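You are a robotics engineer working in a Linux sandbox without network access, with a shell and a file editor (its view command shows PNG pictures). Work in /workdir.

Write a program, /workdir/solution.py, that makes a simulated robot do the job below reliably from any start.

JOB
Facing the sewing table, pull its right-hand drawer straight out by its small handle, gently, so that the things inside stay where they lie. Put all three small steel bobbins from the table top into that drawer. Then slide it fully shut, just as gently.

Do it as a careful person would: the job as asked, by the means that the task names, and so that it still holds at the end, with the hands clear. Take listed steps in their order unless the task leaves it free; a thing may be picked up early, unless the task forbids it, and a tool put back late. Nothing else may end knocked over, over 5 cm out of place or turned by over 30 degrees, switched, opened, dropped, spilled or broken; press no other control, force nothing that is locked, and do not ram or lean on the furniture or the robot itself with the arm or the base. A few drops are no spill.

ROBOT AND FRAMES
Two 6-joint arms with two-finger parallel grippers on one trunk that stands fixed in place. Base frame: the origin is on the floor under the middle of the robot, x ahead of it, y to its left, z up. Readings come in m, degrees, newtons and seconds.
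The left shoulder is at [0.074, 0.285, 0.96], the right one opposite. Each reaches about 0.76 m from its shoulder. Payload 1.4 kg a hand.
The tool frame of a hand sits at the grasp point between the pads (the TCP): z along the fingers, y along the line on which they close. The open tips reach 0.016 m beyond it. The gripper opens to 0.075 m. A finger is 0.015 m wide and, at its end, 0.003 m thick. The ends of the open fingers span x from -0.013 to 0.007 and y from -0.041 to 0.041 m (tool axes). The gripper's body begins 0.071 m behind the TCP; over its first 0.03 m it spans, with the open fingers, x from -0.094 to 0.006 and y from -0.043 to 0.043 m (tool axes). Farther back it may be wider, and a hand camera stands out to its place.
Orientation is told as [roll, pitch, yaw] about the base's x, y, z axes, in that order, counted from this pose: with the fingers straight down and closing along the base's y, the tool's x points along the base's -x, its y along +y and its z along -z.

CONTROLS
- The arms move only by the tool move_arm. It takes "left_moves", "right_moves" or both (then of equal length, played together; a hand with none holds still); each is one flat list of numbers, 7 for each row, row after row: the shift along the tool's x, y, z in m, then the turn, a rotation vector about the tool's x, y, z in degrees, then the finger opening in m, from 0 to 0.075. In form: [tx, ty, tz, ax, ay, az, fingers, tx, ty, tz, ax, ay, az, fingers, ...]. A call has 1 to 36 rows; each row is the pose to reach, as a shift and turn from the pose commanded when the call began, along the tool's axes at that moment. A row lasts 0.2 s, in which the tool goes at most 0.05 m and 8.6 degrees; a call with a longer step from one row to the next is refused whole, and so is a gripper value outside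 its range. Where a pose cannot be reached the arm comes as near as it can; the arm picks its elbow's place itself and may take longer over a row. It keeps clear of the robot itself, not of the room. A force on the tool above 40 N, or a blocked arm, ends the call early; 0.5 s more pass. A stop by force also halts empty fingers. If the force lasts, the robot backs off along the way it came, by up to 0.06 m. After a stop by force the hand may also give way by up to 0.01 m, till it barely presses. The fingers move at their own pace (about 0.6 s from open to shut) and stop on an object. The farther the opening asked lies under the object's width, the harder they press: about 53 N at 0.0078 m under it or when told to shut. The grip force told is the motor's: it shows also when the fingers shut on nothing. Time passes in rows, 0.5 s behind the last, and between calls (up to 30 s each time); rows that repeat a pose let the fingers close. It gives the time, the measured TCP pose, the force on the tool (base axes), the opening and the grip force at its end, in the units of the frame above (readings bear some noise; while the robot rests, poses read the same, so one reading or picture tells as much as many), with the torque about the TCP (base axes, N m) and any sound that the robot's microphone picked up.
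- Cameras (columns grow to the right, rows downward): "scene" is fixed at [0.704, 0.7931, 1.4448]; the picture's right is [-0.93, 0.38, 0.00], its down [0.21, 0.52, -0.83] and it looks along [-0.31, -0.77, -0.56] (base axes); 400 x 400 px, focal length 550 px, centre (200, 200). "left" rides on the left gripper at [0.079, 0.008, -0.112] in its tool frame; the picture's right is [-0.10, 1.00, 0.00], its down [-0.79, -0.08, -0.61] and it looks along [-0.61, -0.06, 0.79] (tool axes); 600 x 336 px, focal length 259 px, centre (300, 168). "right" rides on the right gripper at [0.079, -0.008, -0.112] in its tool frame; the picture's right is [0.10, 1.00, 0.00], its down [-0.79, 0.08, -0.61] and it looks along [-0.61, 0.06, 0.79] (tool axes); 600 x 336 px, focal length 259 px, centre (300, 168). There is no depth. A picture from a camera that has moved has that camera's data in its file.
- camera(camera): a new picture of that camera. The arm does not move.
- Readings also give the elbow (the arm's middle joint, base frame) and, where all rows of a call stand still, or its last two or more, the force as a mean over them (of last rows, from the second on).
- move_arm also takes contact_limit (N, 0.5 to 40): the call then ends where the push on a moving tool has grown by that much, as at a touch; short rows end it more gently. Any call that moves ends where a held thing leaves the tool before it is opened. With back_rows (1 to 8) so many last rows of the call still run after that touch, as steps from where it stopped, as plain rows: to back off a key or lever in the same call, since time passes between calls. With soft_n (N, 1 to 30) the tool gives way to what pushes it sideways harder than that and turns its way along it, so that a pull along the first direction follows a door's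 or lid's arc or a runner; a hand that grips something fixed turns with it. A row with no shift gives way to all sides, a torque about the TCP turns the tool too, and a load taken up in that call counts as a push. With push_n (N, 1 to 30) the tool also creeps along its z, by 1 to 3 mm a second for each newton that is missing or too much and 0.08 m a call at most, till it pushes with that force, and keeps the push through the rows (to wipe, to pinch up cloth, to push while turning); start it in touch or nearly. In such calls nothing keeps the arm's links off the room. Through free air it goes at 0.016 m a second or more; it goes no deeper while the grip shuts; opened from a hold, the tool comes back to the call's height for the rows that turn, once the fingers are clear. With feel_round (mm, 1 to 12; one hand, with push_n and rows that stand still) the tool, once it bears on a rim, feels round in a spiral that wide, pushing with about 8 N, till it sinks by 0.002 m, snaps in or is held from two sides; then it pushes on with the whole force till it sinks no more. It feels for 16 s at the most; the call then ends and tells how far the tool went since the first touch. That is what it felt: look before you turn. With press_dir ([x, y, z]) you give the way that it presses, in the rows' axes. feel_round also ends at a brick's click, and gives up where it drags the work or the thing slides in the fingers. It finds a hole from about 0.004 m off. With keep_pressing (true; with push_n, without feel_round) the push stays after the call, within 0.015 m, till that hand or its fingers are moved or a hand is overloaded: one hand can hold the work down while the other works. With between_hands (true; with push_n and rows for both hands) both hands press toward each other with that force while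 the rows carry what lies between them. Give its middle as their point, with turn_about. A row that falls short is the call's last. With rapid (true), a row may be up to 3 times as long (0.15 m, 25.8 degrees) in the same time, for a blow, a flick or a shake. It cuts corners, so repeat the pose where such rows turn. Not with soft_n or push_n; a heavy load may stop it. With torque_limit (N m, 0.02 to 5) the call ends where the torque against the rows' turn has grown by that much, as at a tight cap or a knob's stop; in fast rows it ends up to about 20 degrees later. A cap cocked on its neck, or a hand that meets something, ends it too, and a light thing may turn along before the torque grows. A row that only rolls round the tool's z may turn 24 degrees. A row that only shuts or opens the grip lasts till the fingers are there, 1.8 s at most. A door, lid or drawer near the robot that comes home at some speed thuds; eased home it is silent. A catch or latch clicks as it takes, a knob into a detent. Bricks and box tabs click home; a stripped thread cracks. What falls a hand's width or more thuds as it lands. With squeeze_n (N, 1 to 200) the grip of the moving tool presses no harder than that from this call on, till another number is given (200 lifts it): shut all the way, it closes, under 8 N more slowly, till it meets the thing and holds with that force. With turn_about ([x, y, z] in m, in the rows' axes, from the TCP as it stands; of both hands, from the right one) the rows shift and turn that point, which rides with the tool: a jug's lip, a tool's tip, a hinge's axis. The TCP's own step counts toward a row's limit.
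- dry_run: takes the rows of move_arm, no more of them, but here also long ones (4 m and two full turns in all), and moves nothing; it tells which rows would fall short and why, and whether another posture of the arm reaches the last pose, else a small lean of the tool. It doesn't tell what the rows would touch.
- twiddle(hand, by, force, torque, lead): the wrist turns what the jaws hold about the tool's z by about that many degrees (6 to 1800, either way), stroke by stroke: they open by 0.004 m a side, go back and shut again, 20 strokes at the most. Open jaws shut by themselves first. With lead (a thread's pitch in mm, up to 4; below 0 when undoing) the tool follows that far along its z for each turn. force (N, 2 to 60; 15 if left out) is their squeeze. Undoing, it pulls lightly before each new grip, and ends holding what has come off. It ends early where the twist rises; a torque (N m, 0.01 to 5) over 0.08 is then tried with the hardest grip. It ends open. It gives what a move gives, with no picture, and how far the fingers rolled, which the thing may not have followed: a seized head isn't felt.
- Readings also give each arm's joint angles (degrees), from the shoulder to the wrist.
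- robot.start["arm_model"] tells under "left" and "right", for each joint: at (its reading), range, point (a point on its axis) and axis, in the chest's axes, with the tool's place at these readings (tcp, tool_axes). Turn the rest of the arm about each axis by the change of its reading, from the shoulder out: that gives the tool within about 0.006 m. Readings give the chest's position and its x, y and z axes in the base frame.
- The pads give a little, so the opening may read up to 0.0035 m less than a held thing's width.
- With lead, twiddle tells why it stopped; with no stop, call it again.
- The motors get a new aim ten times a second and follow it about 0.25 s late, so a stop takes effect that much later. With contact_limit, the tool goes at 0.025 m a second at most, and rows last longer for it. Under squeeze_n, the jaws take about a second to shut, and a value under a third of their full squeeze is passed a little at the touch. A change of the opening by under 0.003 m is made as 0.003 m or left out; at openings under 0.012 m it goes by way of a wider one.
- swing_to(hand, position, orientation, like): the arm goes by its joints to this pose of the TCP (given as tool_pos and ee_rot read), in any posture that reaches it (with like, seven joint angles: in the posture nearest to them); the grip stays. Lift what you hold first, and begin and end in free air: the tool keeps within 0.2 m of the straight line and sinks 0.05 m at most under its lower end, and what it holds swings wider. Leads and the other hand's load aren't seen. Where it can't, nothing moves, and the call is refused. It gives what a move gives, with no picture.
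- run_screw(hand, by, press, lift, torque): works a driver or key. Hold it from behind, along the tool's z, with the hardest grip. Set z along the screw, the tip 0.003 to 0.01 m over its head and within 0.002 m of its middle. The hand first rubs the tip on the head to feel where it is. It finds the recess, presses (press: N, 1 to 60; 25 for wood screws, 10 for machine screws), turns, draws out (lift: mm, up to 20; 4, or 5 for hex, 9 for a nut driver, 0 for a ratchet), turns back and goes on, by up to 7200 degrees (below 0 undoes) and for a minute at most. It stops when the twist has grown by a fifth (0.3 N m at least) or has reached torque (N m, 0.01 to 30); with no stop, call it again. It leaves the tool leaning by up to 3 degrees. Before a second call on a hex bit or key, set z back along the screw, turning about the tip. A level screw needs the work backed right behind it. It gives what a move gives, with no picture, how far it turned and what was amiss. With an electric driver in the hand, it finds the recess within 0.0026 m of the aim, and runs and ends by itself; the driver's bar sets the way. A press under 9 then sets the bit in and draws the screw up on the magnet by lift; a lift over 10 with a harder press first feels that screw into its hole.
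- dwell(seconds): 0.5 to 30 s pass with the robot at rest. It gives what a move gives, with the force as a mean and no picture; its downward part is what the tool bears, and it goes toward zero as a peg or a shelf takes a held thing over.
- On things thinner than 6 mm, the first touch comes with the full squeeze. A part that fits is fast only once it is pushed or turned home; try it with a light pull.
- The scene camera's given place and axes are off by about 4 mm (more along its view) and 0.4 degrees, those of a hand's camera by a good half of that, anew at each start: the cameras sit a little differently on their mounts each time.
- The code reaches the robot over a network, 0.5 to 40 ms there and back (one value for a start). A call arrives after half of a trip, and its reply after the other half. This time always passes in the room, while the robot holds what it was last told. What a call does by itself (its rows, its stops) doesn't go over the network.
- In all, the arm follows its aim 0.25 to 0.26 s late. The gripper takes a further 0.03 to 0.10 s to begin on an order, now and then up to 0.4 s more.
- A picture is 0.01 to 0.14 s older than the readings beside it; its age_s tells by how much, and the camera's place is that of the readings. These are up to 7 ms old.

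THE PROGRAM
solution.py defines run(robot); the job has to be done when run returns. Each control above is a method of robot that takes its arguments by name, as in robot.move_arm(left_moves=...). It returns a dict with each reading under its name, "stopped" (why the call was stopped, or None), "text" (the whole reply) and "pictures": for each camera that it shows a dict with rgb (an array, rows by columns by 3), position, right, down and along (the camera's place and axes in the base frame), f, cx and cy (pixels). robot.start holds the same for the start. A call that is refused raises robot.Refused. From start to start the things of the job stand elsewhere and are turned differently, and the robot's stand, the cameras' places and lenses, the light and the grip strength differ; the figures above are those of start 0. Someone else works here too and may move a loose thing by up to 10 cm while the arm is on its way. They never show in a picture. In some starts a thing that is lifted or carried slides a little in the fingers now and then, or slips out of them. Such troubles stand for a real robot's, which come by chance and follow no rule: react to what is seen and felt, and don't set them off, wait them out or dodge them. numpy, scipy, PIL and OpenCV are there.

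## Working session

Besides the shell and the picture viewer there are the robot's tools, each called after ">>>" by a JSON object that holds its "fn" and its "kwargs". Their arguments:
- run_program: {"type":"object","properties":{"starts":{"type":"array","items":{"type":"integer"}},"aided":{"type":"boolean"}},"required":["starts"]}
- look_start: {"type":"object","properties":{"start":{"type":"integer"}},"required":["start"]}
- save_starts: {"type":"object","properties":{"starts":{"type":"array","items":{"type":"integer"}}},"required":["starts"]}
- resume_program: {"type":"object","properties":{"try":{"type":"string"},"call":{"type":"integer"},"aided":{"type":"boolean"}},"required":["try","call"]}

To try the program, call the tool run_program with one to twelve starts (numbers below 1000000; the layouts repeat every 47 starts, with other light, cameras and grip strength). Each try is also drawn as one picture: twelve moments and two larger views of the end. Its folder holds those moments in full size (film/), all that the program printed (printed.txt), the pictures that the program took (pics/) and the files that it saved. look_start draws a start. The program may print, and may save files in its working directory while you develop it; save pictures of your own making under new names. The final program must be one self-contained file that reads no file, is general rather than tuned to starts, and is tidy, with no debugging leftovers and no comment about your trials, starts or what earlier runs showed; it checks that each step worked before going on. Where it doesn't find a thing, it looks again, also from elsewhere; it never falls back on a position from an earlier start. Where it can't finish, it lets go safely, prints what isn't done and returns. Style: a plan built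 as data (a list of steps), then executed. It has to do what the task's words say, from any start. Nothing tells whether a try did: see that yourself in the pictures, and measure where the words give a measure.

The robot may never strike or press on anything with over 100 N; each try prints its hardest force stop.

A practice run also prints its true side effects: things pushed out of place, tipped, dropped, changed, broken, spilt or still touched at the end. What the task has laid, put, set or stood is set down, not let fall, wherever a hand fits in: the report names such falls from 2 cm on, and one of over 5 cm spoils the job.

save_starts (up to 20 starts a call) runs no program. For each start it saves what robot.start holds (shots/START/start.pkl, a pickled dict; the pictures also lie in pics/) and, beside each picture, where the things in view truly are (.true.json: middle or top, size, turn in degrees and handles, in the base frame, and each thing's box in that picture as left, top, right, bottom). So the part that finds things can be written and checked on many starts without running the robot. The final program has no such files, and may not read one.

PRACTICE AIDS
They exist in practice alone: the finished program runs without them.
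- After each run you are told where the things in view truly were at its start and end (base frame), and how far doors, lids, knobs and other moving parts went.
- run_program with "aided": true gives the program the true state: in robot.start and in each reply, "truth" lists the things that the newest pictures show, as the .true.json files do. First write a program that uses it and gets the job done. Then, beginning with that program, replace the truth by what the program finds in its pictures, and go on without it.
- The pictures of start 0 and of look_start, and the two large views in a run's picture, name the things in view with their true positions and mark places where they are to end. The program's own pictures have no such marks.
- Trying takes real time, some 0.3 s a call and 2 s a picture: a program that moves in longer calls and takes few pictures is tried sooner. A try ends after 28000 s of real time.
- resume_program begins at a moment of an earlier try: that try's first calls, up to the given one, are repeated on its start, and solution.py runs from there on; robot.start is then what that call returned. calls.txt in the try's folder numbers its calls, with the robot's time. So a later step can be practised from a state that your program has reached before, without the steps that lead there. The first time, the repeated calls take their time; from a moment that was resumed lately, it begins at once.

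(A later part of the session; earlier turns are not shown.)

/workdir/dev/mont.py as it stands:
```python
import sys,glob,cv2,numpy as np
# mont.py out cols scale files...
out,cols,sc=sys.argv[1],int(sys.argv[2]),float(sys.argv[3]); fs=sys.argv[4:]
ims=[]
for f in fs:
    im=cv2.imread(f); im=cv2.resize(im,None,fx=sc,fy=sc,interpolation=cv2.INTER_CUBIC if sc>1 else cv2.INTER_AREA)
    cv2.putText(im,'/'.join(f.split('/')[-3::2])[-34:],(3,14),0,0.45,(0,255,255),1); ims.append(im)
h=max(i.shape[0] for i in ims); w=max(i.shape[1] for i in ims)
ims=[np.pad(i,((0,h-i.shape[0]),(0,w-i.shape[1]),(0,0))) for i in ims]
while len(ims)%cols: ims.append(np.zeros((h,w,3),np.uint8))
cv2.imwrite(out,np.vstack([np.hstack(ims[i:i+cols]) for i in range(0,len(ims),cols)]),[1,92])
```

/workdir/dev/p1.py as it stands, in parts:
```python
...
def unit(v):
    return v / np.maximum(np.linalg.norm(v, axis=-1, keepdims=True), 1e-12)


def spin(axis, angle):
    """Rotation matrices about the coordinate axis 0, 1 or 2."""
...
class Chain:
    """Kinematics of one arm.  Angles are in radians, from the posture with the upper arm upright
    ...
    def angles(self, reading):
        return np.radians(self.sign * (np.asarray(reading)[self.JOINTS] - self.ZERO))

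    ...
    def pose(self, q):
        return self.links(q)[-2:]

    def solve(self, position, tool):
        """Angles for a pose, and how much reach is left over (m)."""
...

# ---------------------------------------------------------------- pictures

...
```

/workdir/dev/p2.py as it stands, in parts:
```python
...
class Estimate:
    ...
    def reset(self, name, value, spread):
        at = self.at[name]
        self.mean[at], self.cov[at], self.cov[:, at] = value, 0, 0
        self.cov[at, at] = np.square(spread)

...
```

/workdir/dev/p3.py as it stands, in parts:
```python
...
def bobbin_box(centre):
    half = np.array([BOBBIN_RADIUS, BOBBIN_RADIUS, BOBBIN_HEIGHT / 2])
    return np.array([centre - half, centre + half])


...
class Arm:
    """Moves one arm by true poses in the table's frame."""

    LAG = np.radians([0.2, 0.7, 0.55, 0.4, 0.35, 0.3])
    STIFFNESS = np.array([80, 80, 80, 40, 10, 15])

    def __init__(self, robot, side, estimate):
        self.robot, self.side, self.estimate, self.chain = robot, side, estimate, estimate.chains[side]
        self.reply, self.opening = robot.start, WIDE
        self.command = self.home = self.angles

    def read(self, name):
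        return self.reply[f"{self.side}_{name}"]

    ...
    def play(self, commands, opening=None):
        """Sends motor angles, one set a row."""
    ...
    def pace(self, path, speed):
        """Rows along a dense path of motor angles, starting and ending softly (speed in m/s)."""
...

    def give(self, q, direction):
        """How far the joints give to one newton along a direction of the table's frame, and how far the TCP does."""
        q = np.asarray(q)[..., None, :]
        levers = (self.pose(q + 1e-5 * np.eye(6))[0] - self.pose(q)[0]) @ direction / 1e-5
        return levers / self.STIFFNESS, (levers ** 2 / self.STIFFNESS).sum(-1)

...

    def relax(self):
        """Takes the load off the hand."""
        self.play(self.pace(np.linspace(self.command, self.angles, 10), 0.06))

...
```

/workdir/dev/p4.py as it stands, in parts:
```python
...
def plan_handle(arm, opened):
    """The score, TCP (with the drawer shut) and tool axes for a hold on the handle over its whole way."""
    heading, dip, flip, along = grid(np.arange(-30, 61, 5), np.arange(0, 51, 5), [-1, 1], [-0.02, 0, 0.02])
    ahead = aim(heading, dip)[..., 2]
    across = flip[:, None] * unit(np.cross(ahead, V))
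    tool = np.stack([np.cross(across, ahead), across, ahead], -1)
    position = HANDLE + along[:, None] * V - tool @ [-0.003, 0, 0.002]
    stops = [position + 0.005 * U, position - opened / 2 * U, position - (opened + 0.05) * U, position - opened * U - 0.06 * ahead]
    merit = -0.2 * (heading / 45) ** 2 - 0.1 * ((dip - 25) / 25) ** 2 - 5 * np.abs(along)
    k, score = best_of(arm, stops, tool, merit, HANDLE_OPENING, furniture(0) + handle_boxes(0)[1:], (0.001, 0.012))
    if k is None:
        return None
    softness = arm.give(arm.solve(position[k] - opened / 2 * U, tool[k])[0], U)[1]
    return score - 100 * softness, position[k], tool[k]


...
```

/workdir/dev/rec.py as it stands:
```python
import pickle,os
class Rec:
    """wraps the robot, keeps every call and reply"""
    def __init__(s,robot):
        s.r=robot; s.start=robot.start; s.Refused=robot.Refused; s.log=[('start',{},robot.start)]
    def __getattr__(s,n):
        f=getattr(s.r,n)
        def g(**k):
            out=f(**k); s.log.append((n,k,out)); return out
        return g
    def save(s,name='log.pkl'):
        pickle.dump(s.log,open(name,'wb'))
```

```bash
cd /workdir && cat > dev/lib.py <<'E'
import sys,pickle
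sys.path.insert(0,'/workdir/dev')
exec(''.join(open(f'/workdir/dev/{k}.py').read() for k in ('p1','p2','p3','p4','p5')))
np.set_printoptions(precision=2,suppress=True,linewidth=200)
def load(run): return pickle.load(open(f'/workdir/runs/{run}/log.pkl','rb'))
def commands(log,side):
    """commanded poses after each call, by composing rows"""
    ch=Chain(log[0][2],side); p,R=ch.pose(ch.angles(log[0][2][side+'_joint angles'])); out=[]
    for n,k,o in log:
        m=k.get(side+'_moves')
        if m is not None:
            r=np.array(m).reshape(-1,7)[-1]; p=p+R@r[:3]; R=R@Rotation.from_rotvec(r[3:6],degrees=True).as_matrix()
        out.append((p,R))
    return ch,out
E
cat > dev/t_push.py <<'E'
from lib import *
log=load(sys.argv[1]); side=sys.argv[2]; ch,cmd=commands(log,side)
T=spin(2,-np.pi/4)
for i in range(int(sys.argv[3]),int(sys.argv[4])):
    n,k,o=log[i]
    if n!='move_arm': continue
    q=ch.angles(o[side+'_joint angles']); qc=ch.solve(*cmd[i])[0]
    p,R=ch.pose(q); dq=1e-5*np.eye(6); P,Rs=ch.pose(q+dq)
    Jv=(P-p)/1e-5; Jw=Rotation.from_matrix(Rs@R.T).as_rotvec()/1e-5
    tau=-(Jv@o[side+'_contact_force']+Jw@o[side+'_ft_torque'])
    print(i,'q',np.degrees(q).round(1),'lead',np.degrees(qc-q),'tau',tau,'F',np.array(o[side+'_contact_force'])@T,'lev',Jv@T[:,0])
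E
cd dev && python t_push.py 009_start47 left 111 130
```

```text
111 q [ -21.5   67.1   36.3 -151.9  -23.9 -101.5] lead [-0.18  0.35 -0.18  0.68  0.32  0.04] tau [-0.28  1.12  0.22  0.45  0.09  0.01] F [-1.2   0.35  3.3 ] lev [-0.15 -0.28 -0.37 -0.14 -0.05 -0.03]
112 q [ -21.4   67.    36.3 -152.   -24.  -101.4] lead [-0.1  0.1 -0.   0.1  0.1 -0.1] tau [ 0.24 -0.5  -0.31 -0.18  0.07 -0.06] F [-0.21 -0.78 -1.  ] lev [-0.16 -0.28 -0.37 -0.14 -0.05 -0.03]
113 q [ -21.7   67.2   35.6 -151.4  -23.8 -101.2] lead [-0.59  0.61 -1.97  1.63  0.7   0.56] tau [-0.47  0.6  -2.68  0.08  0.16  0.1 ] F [-10.96  -2.62   8.8 ] lev [-0.15 -0.28 -0.37 -0.14 -0.05 -0.03]
114 q [ -22.2   67.3   34.2 -150.3  -23.7 -100.9] lead [-0.62  0.34 -1.82  0.75  0.22  0.26] tau [-1.21  0.3  -2.66 -0.05 -0.17  0.08] F [-11.17  -0.99   7.7 ] lev [-0.15 -0.28 -0.37 -0.14 -0.05 -0.03]
115 q [ -23.5   67.5   29.4 -145.7  -22.8 -100. ] lead [-0.8   0.51 -2.04 -0.16 -0.07  0.16] tau [-0.91  0.66 -2.19  0.05 -0.05  0.13] F [-10.18  -1.13   7.6 ] lev [-0.15 -0.28 -0.38 -0.14 -0.05 -0.03]
116 q [ -26.5   69.9   14.5 -133.5  -20.3  -98.1] lead [-0.85  0.69 -2.15 -0.91 -0.56  0.12] tau [-0.73  0.61 -2.8  -0.16 -0.04  0.13] F [-14.    -2.69   8.6 ] lev [-0.16 -0.29 -0.37 -0.15 -0.04 -0.03]
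117 q [ -31.    87.8  -36.5 -100.2  -17.   -95.4] lead [-0.88  0.89 -2.32 -1.79 -0.23  0.13] tau [-1.82 -0.56 -2.38 -1.22 -0.26 -0.03] F [-16.05  -0.64   6.3 ] lev [-0.16 -0.29 -0.3  -0.15 -0.04 -0.03]
118 q [-31.   87.9 -37.6 -98.3 -16.9 -95.5] lead [-0.86  0.1  -1.75 -1.87 -0.88 -0.12] tau [-1.6  -0.98 -2.08 -0.95 -0.27 -0.03] F [-12.8   -0.35   3.7 ] lev [-0.16 -0.29 -0.3  -0.16 -0.04 -0.03]
119 q [-31.1  88.1 -39.1 -95.9 -16.7 -95.6] lead [-0.99 -0.38 -1.79 -2.79 -1.44 -0.33] tau [-2.1  -1.13 -1.99 -0.97 -0.39 -0.06] F [-11.6    0.71   2.9 ] lev [-0.16 -0.29 -0.3  -0.16 -0.04 -0.03]
120 q [-31.2  88.3 -41.  -92.8 -16.5 -95.9] lead [-1.22 -0.74 -1.85 -3.93 -1.9  -0.36] tau [-1.92 -1.46 -1.78 -0.96 -0.43 -0.05] F [-7.92  1.27  1.  ] lev [-0.16 -0.29 -0.3  -0.16 -0.04 -0.03]
121 q [-31.2  88.4 -42.7 -89.7 -16.2 -96.1] lead [-1.55 -0.99 -2.52 -4.39 -2.47 -0.7 ] tau [-2.48 -3.1  -2.93 -1.5  -0.53 -0.25] F [-9.9   1.56 -0.9 ] lev [-0.16 -0.29 -0.3  -0.17 -0.04 -0.03]
122 q [-31.1  88.8 -45.2 -85.8 -15.8 -96.3] lead [-1.89 -1.64 -2.19 -5.68 -3.08 -0.95] tau [-2.9  -3.78 -2.86 -1.42 -0.67 -0.17] F [-6.15  3.18 -3.6 ] lev [-0.16 -0.29 -0.3  -0.17 -0.04 -0.03]
123 q [-31.   89.3 -48.2 -81.4 -15.6 -96.7] lead [-2.15 -2.07 -2.19 -6.69 -3.45 -1.02] tau [-3.12 -3.8  -2.98 -1.52 -0.69 -0.28] F [-7.35  3.11 -3.2 ] lev [-0.16 -0.29 -0.29 -0.18 -0.04 -0.03]
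124 q [-30.9  90.  -51.2 -77.6 -15.4 -96.9] lead [-2.4  -2.54 -2.72 -6.6  -3.99 -1.5 ] tau [-2.8  -5.2  -4.54 -2.62 -0.61 -0.4 ] F [-13.36   1.2   -2.5 ] lev [-0.16 -0.29 -0.29 -0.18 -0.04 -0.03]
125 q [-30.8  90.5 -53.3 -74.9 -15.3 -97.1] lead [-2.67 -2.6  -4.17 -5.98 -4.45 -1.79] tau [-4.07 -6.61 -5.4  -3.11 -0.98 -0.62] F [-13.51   2.9   -4.5 ] lev [-0.16 -0.28 -0.28 -0.19 -0.04 -0.03]
126 q [-30.7  91.7 -57.2 -70.6 -15.2 -97.3] lead [-2.93 -3.57 -2.9  -8.06 -5.   -2.08] tau [-3.69 -5.73 -4.24 -2.28 -0.82 -0.46] F [-8.91  3.54 -5.4 ] lev [-0.16 -0.28 -0.28 -0.19 -0.04 -0.03]
127 q [-30.6  91.7 -56.5 -71.  -14.9 -97.4] lead [-0.1  0.  -0.7  0.4 -0.3  0.1] tau [-0.5   0.8   1.17  0.96 -0.13  0.14] F [ 5.94  2.26 -1.6 ] lev [-0.17 -0.29 -0.28 -0.19 -0.04 -0.03]
128 q [-30.6  91.7 -56.2 -71.1 -14.9 -97.4] lead [-0.1  0.  -1.   0.5 -0.3  0.1] tau [-0.45  0.09  0.68  0.71 -0.16  0.08] F [ 5.37  1.98 -2.4 ] lev [-0.17 -0.29 -0.28 -0.19 -0.04 -0.03]
129 q [-29.3  72.1 -24.9 -82.  -15.8 -98.7] lead [ 0.48 -0.83  0.15 -0.35 -0.44 -0.28] tau [-0.01  0.1   1.39  0.98 -0.03  0.12] F [ 6.93  1.84 -2.8 ] lev [-0.17 -0.25 -0.32 -0.19 -0.04 -0.04]
```

```bash
cd /workdir && python dev/mont.py /tmp/m.png 2 1.0 runs/009_start47/pics/*134_left.png runs/009_start47/pics/*156_left.png runs/009_start47/pics/*012_left.png runs/009_start47/pics/*104_right.png 2>&1 | tail -1; ls runs/009_start47/pics | head -20
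```

```text
000_left.json
000_left.png
000_right.json
000_right.png
000_scene.json
000_scene.png
002_left.json
002_left.png
004_left.json
004_left.png
007_right.json
007_right.png
009_right.json
009_right.png
012_left.json
012_left.png
014_left.json
014_left.png
030_left.json
030_left.png
```

```bash
cd /workdir && cp solution.py dev/loader.py && cat > solution.py <<'E'
import sys; sys.path.insert(0,'/workdir/dev')
from lib import *
from rec import Rec
def run(robot):
    robot=Rec(robot)
    log=load('009_start47'); ch,cmd=commands(log,'left'); p,R=cmd[117]; T=spin(2,-np.pi/4)
    p0=np.array(robot.start['left_tool_pos'])
    for i in range(12):
        d=R.T@T[:,0]*0.003
        o=robot.move_arm(left_moves=[*d/2,0,0,0,0,*d,0,0,0,0,*d,0,0,0,0]); p=p+R@d
        q=ch.angles(o['left_joint angles'])
        print(i,(np.array(o['left_tool_pos'])-p0)@T*1e3,np.array(o['left_contact_force'])@T,np.degrees(q).round(1),np.degrees(ch.solve(p,R)[0]-q).round(1),o['stopped'],[l for l in o['text'].split('\n') if not l.startswith(('left','right','chest','time'))])
    robot.save()
E
```

```text
(no output)
```

>>> {"fn": "resume_program", "kwargs": {"try": "009_start47", "call": 117}}

```text
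start 47: the program ran to its end; ended at 219 s after 12 calls; force stops 1, the hardest at 40 N; side effects: sewing table drawer2 is still touched; picture: runs/010_start47/film.png
truly, at the start (base frame, m): sewing table right drawer middle [0.787, -0.211, 0.651], slid to 0.0 (shut 0.0, open 0.34); bobbin middle [0.595, -0.233, 0.757], turned -63.0 degrees; bobbin middle [0.604, -0.454, 0.757], turned -154.0 degrees; bobbin middle [0.539, -0.235, 0.757], turned -110.0 degrees; rough stone middle [0.364, -0.512, 0.865], turned 116.0 degrees; rough stone middle [0.406, -0.557, 0.864], turned -103.0 degrees; stone tray middle [0.332, -0.587, 0.862], turned -135.0 degrees; pin cushion middle [0.672, -0.431, 0.77]; stone tumbler power switch middle [0.488, -0.679, 0.887], slid to -0.0 (shut 0.0, open 0.012)
truly, at the end (base frame, m): sewing table right drawer middle [0.787, -0.211, 0.651], slid to -0.0 (shut 0.0, open 0.34); bobbin middle [0.792, -0.162, 0.645], turned -58.0 degrees; green patch middle [0.778, -0.117, 0.751], its own corners [[0.782, -0.01, 0.751], [0.675, -0.111, 0.751], [0.773, -0.22, 0.751], [0.881, -0.119, 0.751]], 100% lying open; rough stone middle [0.364, -0.512, 0.865], turned 116.0 degrees; striped patch middle [0.934, 0.038, 0.751], its own corners [[0.938, 0.146, 0.751], [0.83, 0.044, 0.751], [0.929, -0.065, 0.751], [1.036, 0.036, 0.751]], 100% lying open; rough stone middle [0.406, -0.557, 0.864], turned -103.0 degrees; rough stone middle [0.31, -0.566, 0.863], turned 160.0 degrees; sewing machine power switch middle [0.817, -0.301, 0.844], slid to -0.0 (shut 0.0, open 0.012); stone tray middle [0.332, -0.587, 0.862], turned -135.0 degrees; rough stone middle [0.353, -0.608, 0.864], turned 169.0 degrees; pin cushion middle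 [0.672, -0.431, 0.77]; rough stone middle [0.258, -0.619, 0.863], turned 64.0 degrees; sewing machine stitch dial middle [0.829, -0.278, 0.96], turned to 0.0 degrees (shut 0.0, open 180.0); rough stone middle [0.3, -0.661, 0.863], turned -176.0 degrees; sewing machine middle [0.99, -0.219, 0.922], turned -135.0 degrees; stone tumbler power switch middle [0.488, -0.679, 0.887], slid to -0.0 (shut 0.0, open 0.012)
truly, parts that move: sewing table right drawer slides from 0 (shut) to 340 (open) mm: 0 at the start, 0 to 241.1 on the way, -0 at the end; stone tumbler power switch slides from 0 (shut) to 12 (open) mm: -0 at the start, -0 to -0 on the way, -0 at the end; stone tumbler grit disc turns from 0 (shut) to 360 (open) degrees: -0 at the start, -0 to -0 on the way, -0 at the end; stone tumbler lid turns from 0 (shut) to 95 (open) degrees: -0 at the start, -0 to -0 on the way, -0 at the end; sewing machine power switch slides from 0 (shut) to 12 (open) mm: -0 at the start, -0 to -0 on the way, -0 at the end; sewing machine stitch dial turns from 0 (shut) to 180 (open) degrees: 0 at the start, 0 to 0 on the way, 0 at the end
0 [ 3.32 -0.07  0.2 ] [-15.7   -1.27   6.6 ] [-31.   88.7 -38.5 -99.  -17.  -95.4] [-0.9  0.9 -2.3 -1.9 -0.2  0.2] None []
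1 [7.35 0.28 0.1 ] [-15.2   -1.91   5.6 ] [-31.1  89.8 -41.1 -97.5 -16.9 -95.3] [-0.9  0.7 -1.8 -2.2 -0.2  0.1] None []
2 [9.69 1.06 0.6 ] [-16.76  -1.91   6.9 ] [-31.1  90.6 -43.  -96.5 -16.8 -95.3] [-1.   0.9 -2.1 -2.  -0.3  0.2] None []
3 [12.73  2.4   1.  ] [-16.62  -1.2    7.4 ] [-31.1  91.5 -45.2 -95.3 -16.7 -95.2] [-1.1  1.1 -2.3 -1.9 -0.3  0.1] None []
4 [15.7   4.24  1.7 ] [-18.81  -2.83  10.1 ] [-31.1  92.7 -48.  -93.5 -16.6 -95.1] [-1.1  1.1 -2.2 -2.3 -0.4  0.1] None ['heard: thud']
5 [14.64  5.73  2.5 ] [-25.31  -2.55  12.9 ] [-31.   93.  -50.8 -89.  -16.1 -95.2] [-1.3  2.1 -2.3 -5.2 -0.8  0.2] None []
6 [13.01  7.07  3.2 ] [ 6.22  1.41 -1.7 ] [-31.   93.  -52.  -86.4 -15.8 -95.6] [-1.4  3.6 -4.4 -6.  -1.   0.6] stopped in row 2 (left hand): the force on the tool passed its limit at 40 N (the readings are from after the stop); the commanded pose is now the measured one ['stops so far: 1, the hardest at 40 N', 'stopped in row 2 (left hand): the force on the tool passed its limit at 40 N (the readings are from after the stop); the commanded pose is now the measured one']
7 [12.37  8.56  3.3 ] [-15.34  -3.32   7.3 ] [-30.9  93.3 -53.1 -85.1 -15.7 -95.6] [-1.5  5.2 -7.4 -5.2 -1.1  0.7] None ['stops so far: 1, the hardest at 40 N']
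8 [10.96 10.68  4.2 ] [-24.82  -4.03  13.1 ] [-30.7  94.5 -57.4 -79.8 -15.6 -95.7] [-1.8  6.6 -8.6 -7.6 -1.1  0.8] None ['stops so far: 1, the hardest at 40 N']
9 [ 9.76 12.16  5.2 ] [-20.51  -2.83  13.5 ] [-30.5  95.5 -60.8 -76.1 -15.6 -95.8] [ -2.1  10.5 -15.4  -5.9  -1.1   1. ] None ['stops so far: 1, the hardest at 40 N']
10 [ 6.08 14.85  6.5 ] [-12.59  -0.28  15.8 ] [-30.3  99.5 -71.4 -66.4 -15.3 -96. ] [ -2.3   6.4  -4.8 -15.6  -1.3   1.2] None ['stops so far: 1, the hardest at 40 N']
11 [ 5.87 12.23  6.4 ] [-11.1    0.78  15.2 ] [-30.5 100.3 -73.3 -65.  -15.4 -96. ] [ -2.2   5.6  -2.9 -16.9  -1.2   1.2] None ['stops so far: 1, the hardest at 40 N']
```

```bash
cd /workdir && cp dev/loader.py solution.py && cat > dev/pics.py <<'E'
# usage: pics.py RUN out cols scale idx idx ...
from lib import *
from PIL import Image
log=load(sys.argv[1]); cols=int(sys.argv[3]); sc=float(sys.argv[4]); ims=[]
for i in sys.argv[5:]:
    o=log[int(i)][2]
    for k,p in o['pictures'].items():
        im=cv2.resize(np.asarray(p['rgb'],np.uint8),None,fx=sc,fy=sc,interpolation=cv2.INTER_CUBIC).copy()
        cv2.putText(im,f'{i} {k}',(5,15),0,0.5,(255,255,0),1); ims.append(im)
h=max(i.shape[0] for i in ims); w=max(i.shape[1] for i in ims); rows=-(-len(ims)//cols)
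M=np.zeros((rows*h,cols*w,3),np.uint8)
for n,im in enumerate(ims): M[n//cols*h:n//cols*h+im.shape[0],n%cols*w:n%cols*w+im.shape[1]]=im
Image.fromarray(M).save(sys.argv[2])
E
cd dev && python pics.py 009_start47 /tmp/m.png 2 1.0 33 67 71 76 85 94 && python - <<'E'
from lib import *
log=load('009_start47')
for i in (34,35,51,68,69,70,77,78,86,87,95,96):
    n,k,o=log[i]; print(i,o['time'],o['right_grip_width'],o['right_gripper_force'],np.array(k['right_moves'])[6::7],[l for l in o['text'].split('\n') if not l.startswith(('left','right','chest','time'))])
E
```

```text
34 61.4 0.0214 52.3 [0. 0.] []
35 63.1 0.0214 53.1 [0. 0. 0. 0. 0. 0.] []
51 90.2 0.0214 53.3 [0. 0.] []
68 120.3 0.0295 53.2 [0. 0.] []
69 122.0 0.0295 52.7 [0. 0. 0. 0. 0. 0.] []
70 123.6 0.0394 0.1 [0.04 0.04 0.04 0.04 0.04] []
77 132.7 0.0295 52.9 [0. 0.] []
78 134.4 0.0295 52.9 [0. 0. 0. 0. 0. 0.] []
86 144.8 0.0295 53.0 [0. 0.] []
87 146.5 0.0295 53.2 [0. 0. 0. 0. 0. 0.] []
95 156.8 0.0209 52.7 [0. 0.] []
96 158.5 0.0209 52.8 [0. 0. 0. 0. 0. 0.] []
```

View /tmp/m.png

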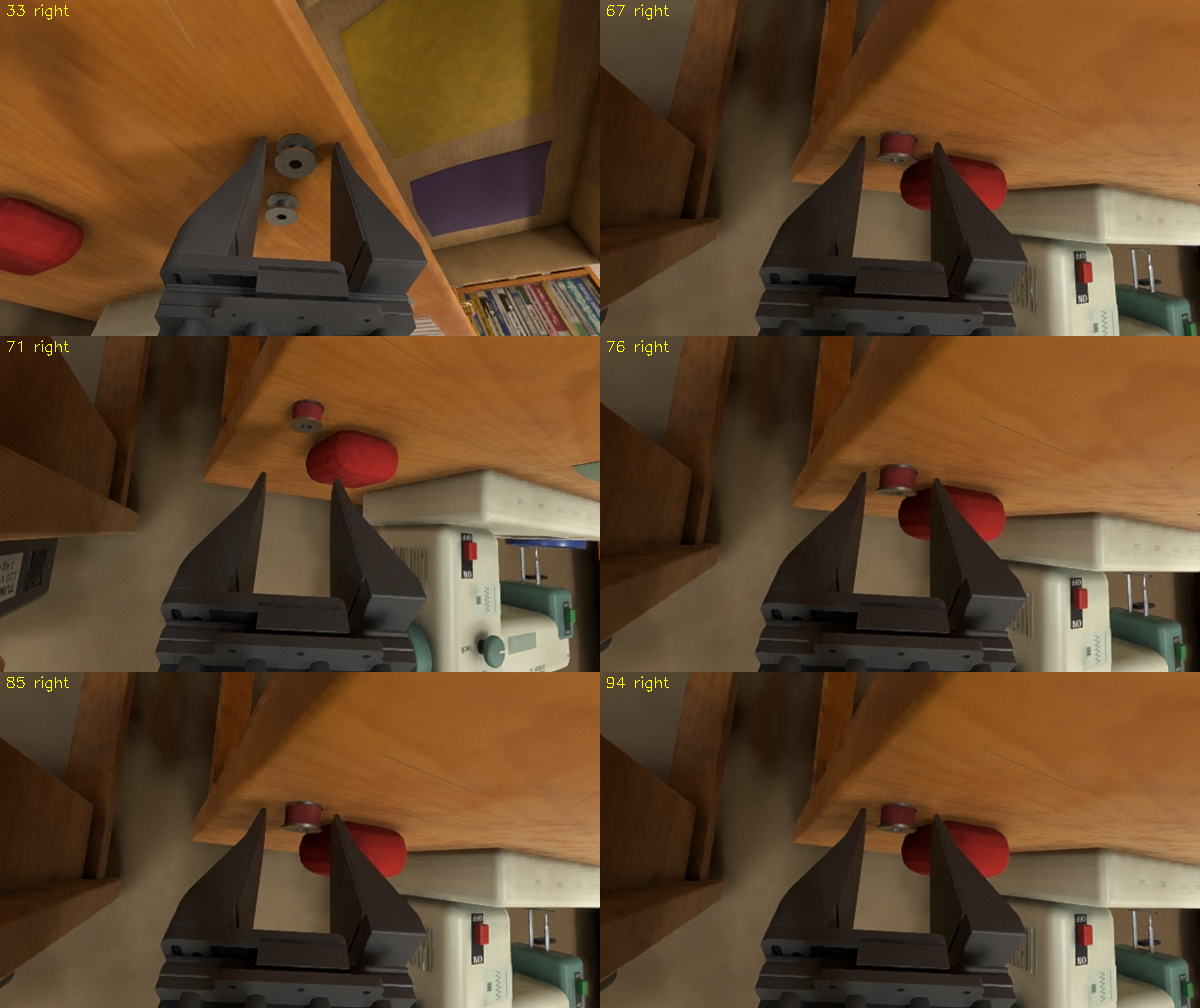

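```bash
cd /workdir/dev && cat > crop.py <<'E'
# usage: crop.py RUN out scale half idx:x:y ...
from lib import *
from PIL import Image
log=load(sys.argv[1]); sc=int(sys.argv[3]); h=int(sys.argv[4]); ims=[]
for a in sys.argv[5:]:
    i,x,y=map(int,a.split(':')); p=list(log[i][2]['pictures'].values())[0]
    im=np.pad(np.asarray(p['rgb'],np.uint8),((h,h),(h,h),(0,0)))[y:y+2*h,x:x+2*h]
    im=cv2.resize(im,None,fx=sc,fy=sc,interpolation=cv2.INTER_CUBIC).copy(); cv2.putText(im,str(i),(5,15),0,0.5,(255,255,0),1); ims.append(im)
while len(ims)%3: ims.append(0*ims[0])
Image.fromarray(np.vstack([np.hstack(ims[k:k+3]) for k in range(0,len(ims),3)])).save(sys.argv[2])
E
python crop.py 009_start47 /tmp/m.png 5 40 62:308:80 71:308:80 80:308:80 89:308:80 67:298:148 94:298:148
```

```text
(no output)
```

View /tmp/m.png

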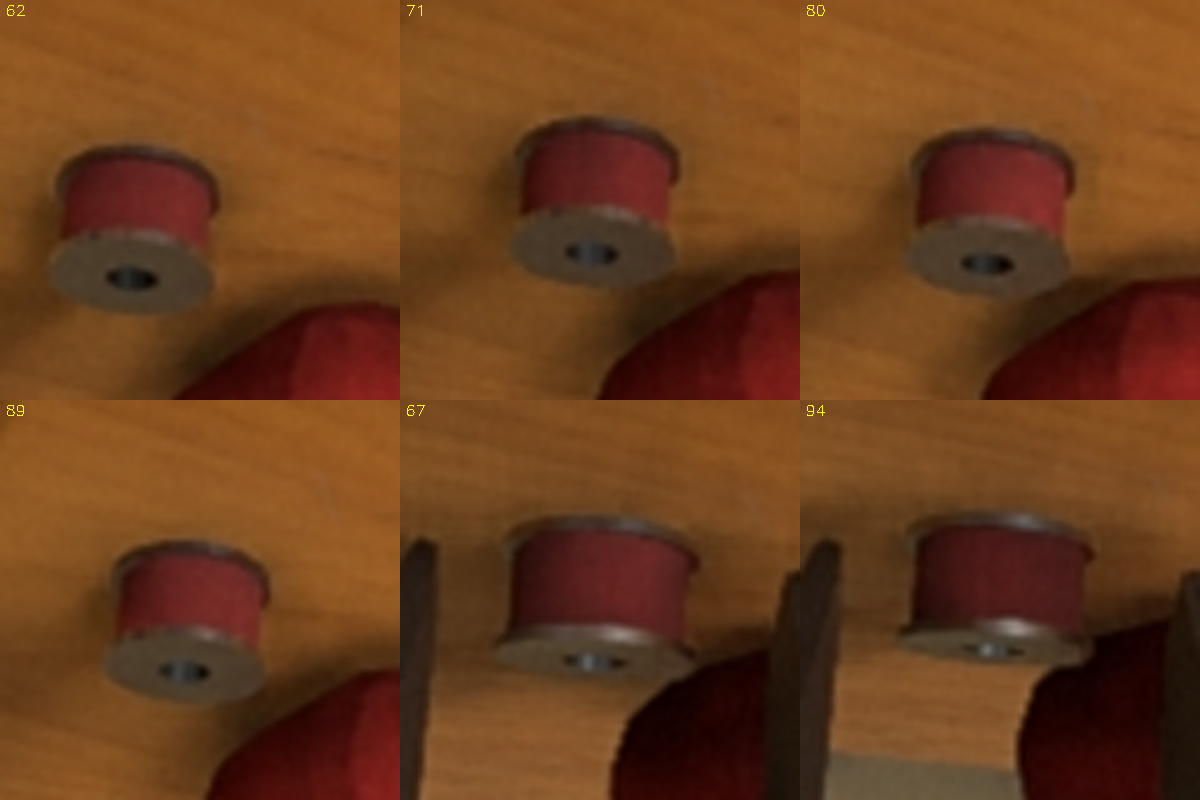

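```bash
cd /workdir/dev && python - <<'E'
import re
s=open('p3.py').read()
s=s.replace("STIFFNESS = np.array([80, 80, 80, 40, 10, 15])","STIFFNESS = np.array([80, 80, 80, 12, 10, 12])")
a=s.index("    def give("); b=s.index("    def relax(")
s=s[:a]+'''    def give(self, q, direction, guide):
        """How far the joints give to a newton along a direction, and how far the TCP does.
        The stiffer a guide (m/N) holds the TCP to its line, the more it spares the soft wrist."""
        q = np.asarray(q)[..., None, :]
        levers = (self.pose(q + 1e-5 * np.eye(6))[0] - self.pose(q)[0]) / 1e-5
        turns = levers / self.STIFFNESS[:, None]
        force = np.linalg.inv(np.swapaxes(levers, -1, -2) @ turns + guide * np.eye(3)) @ direction
        turns = (turns @ force[..., None])[..., 0] / (force @ direction)[..., None]
        return turns, (turns * (levers @ direction)).sum(-1)

    def bear(self, shift, tool, force, speed, guide=1.0):
        """Moves the hand by a shift, with these tool axes, while it bears on something with a force."""
        place = self.pose()[0]
        rows = self.pace(self.solve(place + np.linspace(0, 1, 30)[:, None] * shift, tool)[0], speed)
        places = self.pose(rows)[0]
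        friction = np.clip(10 * (self.solve(places + 0.002 * unit(shift), tool)[0] - rows), -self.LAG, self.LAG)
        commands = rows + friction
        if force.any():
            commands += np.linalg.norm(force) * self.give(rows, unit(force), guide)[0]
        fade = np.clip(1 - np.arange(1, len(rows) + 1) / 4, 0, 1)[:, None]
        self.play(commands + fade * (self.command - commands[0]))

'''+s[b:]
s=s.replace("half = np.array([BOBBIN_RADIUS, BOBBIN_RADIUS, BOBBIN_HEIGHT / 2])","half = np.array([0.014, 0.014, BOBBIN_HEIGHT / 2])")
open('p3.py','w').write(s)
E
cat > t_hold.py <<'E'
from lib import *
import types
L=pickle.load(open('layouts.pkl','rb')); seen=set()
for n,(H,_) in L.items():
    key=tuple(np.round(H[:2],2))
    if key in seen: continue
    seen.add(key)
    st=pickle.load(open(f'/workdir/shots/{n}/start.pkl','rb')); j=Job(types.SimpleNamespace(start=st))
    j.estimate.reset('table',[H[0],H[1],-np.pi/4],[.001]*3)
    print(n,key)
    for side,arm in j.arms.items():
        p=plan_handle(arm,PULL)
        if not p: continue
        s,pos,tool=p; a=tool[:,2]
        print('  ',side,'score %.2f head %.0f dip %.0f'%(s,np.degrees(np.arctan2(a[1],a[0])),-np.degrees(np.arcsin(a[2]))),'v',pos[1].round(3))
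        for o in (0,.25):
            q=arm.solve(pos-o*U,tool)[0]; lev=(arm.pose(q+1e-5*np.eye(6))[0]-arm.pose(q)[0])/1e-5; C=lev.T@(lev/arm.STIFFNESS[:,None])
            h=1e-3; E6=h*np.eye(6); P=lambda x: arm.pose(x)[0]
            Hs=(P(q+E6[:,None]+E6)-P(q+E6[:,None]-E6)-P(q-E6[:,None]+E6)+P(q-E6[:,None]-E6))/(4*h*h)
            N=np.linalg.svd(lev.T)[2][3:].T; out=[]
            for g in (0,.001,.003,1):
                F=np.linalg.solve(C+g*np.eye(3),U); F/=F[0]
                ev=np.linalg.eigvals(np.linalg.solve(N.T@np.diag(arm.STIFFNESS)@N,-N.T@(Hs@F)@N)).real.max()
                out.append('F(%.1f,%.1f) s%.1f cr%.0f'%(F[1],F[2],1e3*(C@F)[0],1/ev))
            print('      ',o,np.degrees(q).round(0),' | '.join(out))
E
sed -i 's/arm.give(arm.solve(position\[k\] - opened \/ 2 \* U, tool\[k\])\[0\], U)\[1\]/arm.give(arm.solve(position[k] - opened \/ 2 * U, tool[k])[0], U, 1.0)[1]/' p4.py; python t_hold.py
```

```text
0 (np.float64(0.64), np.float64(-0.06))
   left score 2.88 head 10 dip 35 v -0.003
       0 [ -27.   91.  -44. -102.   -6.   80.] F(0.1,-0.6) s0.4 cr101 | F(0.1,-0.5) s0.7 cr102 | F(0.1,-0.4) s1.2 cr105 | F(0.0,-0.0) s3.7 cr124
       0.25 [ -14.   66.   37. -156.  -17.   72.] F(-0.0,-0.7) s0.9 cr155 | F(-0.0,-0.6) s1.4 cr174 | F(-0.0,-0.5) s2.0 cr201 | F(-0.0,-0.0) s3.8 cr230
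   right score 2.47 head 40 dip 30 v -0.024
       0 [  32.   82.  -20. -116.  -32.   46.] F(0.8,-0.7) s2.2 cr97 | F(0.6,-0.5) s3.0 cr120 | F(0.4,-0.3) s3.8 cr151 | F(0.0,-0.0) s5.1 cr259
       0.25 [ 60.  83. -28. -90. -52.  20.] F(0.6,-0.4) s4.2 cr124 | F(0.4,-0.2) s4.6 cr162 | F(0.3,-0.1) s4.9 cr217 | F(0.0,-0.0) s5.4 cr449
1 (np.float64(0.71), np.float64(0.08))
   left score 3.13 head 10 dip 20 v -0.023
       0 [ -12.   99.  -46. -122.  -21.   78.] F(0.2,-0.4) s0.6 cr116 | F(0.2,-0.4) s0.9 cr120 | F(0.1,-0.3) s1.2 cr126 | F(0.0,-0.0) s2.7 cr163
       0.25 [  10.   78.   22. -163.  -42.   68.] F(0.1,-0.5) s1.2 cr191 | F(0.1,-0.4) s1.3 cr216 | F(0.0,-0.3) s1.5 cr252 | F(-0.0,-0.0) s2.1 cr277
2 (np.float64(0.64), np.float64(0.01))
   left score 3.37 head -5 dip 20 v -0.003
       0 [ -16.   96.  -37. -125.  -32.   79.] F(0.1,-0.4) s1.0 cr128 | F(0.0,-0.4) s1.1 cr131 | F(0.0,-0.3) s1.4 cr136 | F(-0.0,-0.0) s2.6 cr162
       0.25 [   5.   77.   28. -162.  -51.   65.] F(-0.1,-0.4) s1.2 cr256 | F(-0.1,-0.3) s1.3 cr292 | F(-0.1,-0.2) s1.5 cr293 | F(-0.0,-0.0) s1.9 cr253
4 (np.float64(0.68), np.float64(-0.03))
   left score 2.58 head 0 dip 30 v 0.003
       0 [ -28.   93.  -42. -110.  -15.  -99.] F(0.3,-0.5) s0.1 cr94 | F(0.3,-0.5) s0.5 cr98 | F(0.2,-0.4) s1.0 cr103 | F(0.0,-0.0) s3.7 cr147
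       0.25 [ -14.   71.   36. -163.  -26. -107.] F(0.3,-0.7) s0.9 cr136 | F(0.2,-0.6) s1.4 cr149 | F(0.1,-0.5) s2.0 cr167 | F(0.0,-0.0) s3.9 cr253
   right score 2.03 head 50 dip 20 v -0.024
       0 [  32.   92.  -32. -127.  -25.   58.] F(1.1,-0.7) s1.9 cr86 | F(0.8,-0.5) s3.1 cr117 | F(0.5,-0.3) s4.2 cr167 | F(0.0,-0.0) s5.9 cr466
       0.25 [  60.   92.  -35. -114.  -50.   42.] F(0.8,-0.3) s4.7 cr188 | F(0.5,-0.2) s5.2 cr310 | F(0.3,-0.1) s5.5 cr563 | F(0.0,0.0) s6.1 cr491
11 (np.float64(0.71), np.float64(-0.06))
   right score 2.50 head 50 dip 15 v -0.023
       0 [  28.   99.  -42. -131.  -22.   67.] F(1.1,-0.6) s1.5 cr80 | F(0.8,-0.5) s2.7 cr103 | F(0.5,-0.3) s3.8 cr140 | F(0.0,-0.0) s5.9 cr372
       0.25 [  55.   94.  -31. -130.  -48.   56.] F(0.8,-0.4) s4.1 cr179 | F(0.6,-0.2) s4.7 cr302 | F(0.3,-0.1) s5.1 cr591 | F(0.0,0.0) s5.8 cr423
14 (np.float64(0.6), np.float64(-0.1))
   left score 2.97 head 0 dip 35 v -0.003
       0 [ -30.   91.  -41. -103.  -12.   81.] F(-0.0,-0.5) s0.6 cr104 | F(-0.0,-0.5) s0.8 cr105 | F(-0.0,-0.4) s1.3 cr107 | F(-0.0,-0.0) s3.6 cr121
       0.25 [ -18.   67.   38. -157.  -22.   74.] F(-0.2,-0.7) s1.0 cr163 | F(-0.1,-0.6) s1.5 cr185 | F(-0.1,-0.4) s2.0 cr217 | F(-0.0,-0.0) s3.8 cr230
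   right score 2.68 head 35 dip 30 v -0.004
       0 [  32.   79.  -13. -118.  -36.   46.] F(0.7,-0.6) s2.2 cr111 | F(0.5,-0.5) s2.8 cr133 | F(0.3,-0.3) s3.4 cr163 | F(0.0,-0.0) s4.5 cr259
       0.25 [ 62.  81. -24. -86. -55.  14.] F(0.6,-0.4) s3.8 cr124 | F(0.4,-0.2) s4.1 cr156 | F(0.3,-0.1) s4.4 cr201 | F(0.0,-0.0) s4.9 cr372
15 (np.float64(0.64), np.float64(-0.14))
   right score 2.93 head 30 dip 20 v -0.004
       0 [  29.   88.  -22. -129.  -41.   61.] F(0.6,-0.5) s2.0 cr135 | F(0.5,-0.4) s2.5 cr163 | F(0.3,-0.3) s3.0 cr206 | F(0.0,-0.0) s4.1 cr406
       0.25 [  58.   85.  -23. -101.  -64.   31.] F(0.5,-0.2) s3.2 cr181 | F(0.4,-0.2) s3.5 cr229 | F(0.3,-0.1) s3.7 cr304 | F(0.0,-0.0) s4.2 cr682
41 (np.float64(0.68), np.float64(-0.1))
   right score 2.70 head 40 dip 20 v -0.004
       0 [  29.   93.  -35. -125.  -31.   61.] F(0.9,-0.6) s1.8 cr102 | F(0.7,-0.4) s2.6 cr127 | F(0.4,-0.3) s3.5 cr168 | F(0.0,-0.0) s5.1 cr421
       0.25 [  56.   89.  -29. -113.  -55.   42.] F(0.7,-0.3) s3.8 cr190 | F(0.5,-0.2) s4.2 cr266 | F(0.3,-0.1) s4.5 cr401 | F(0.0,-0.0) s5.1 cr600
```

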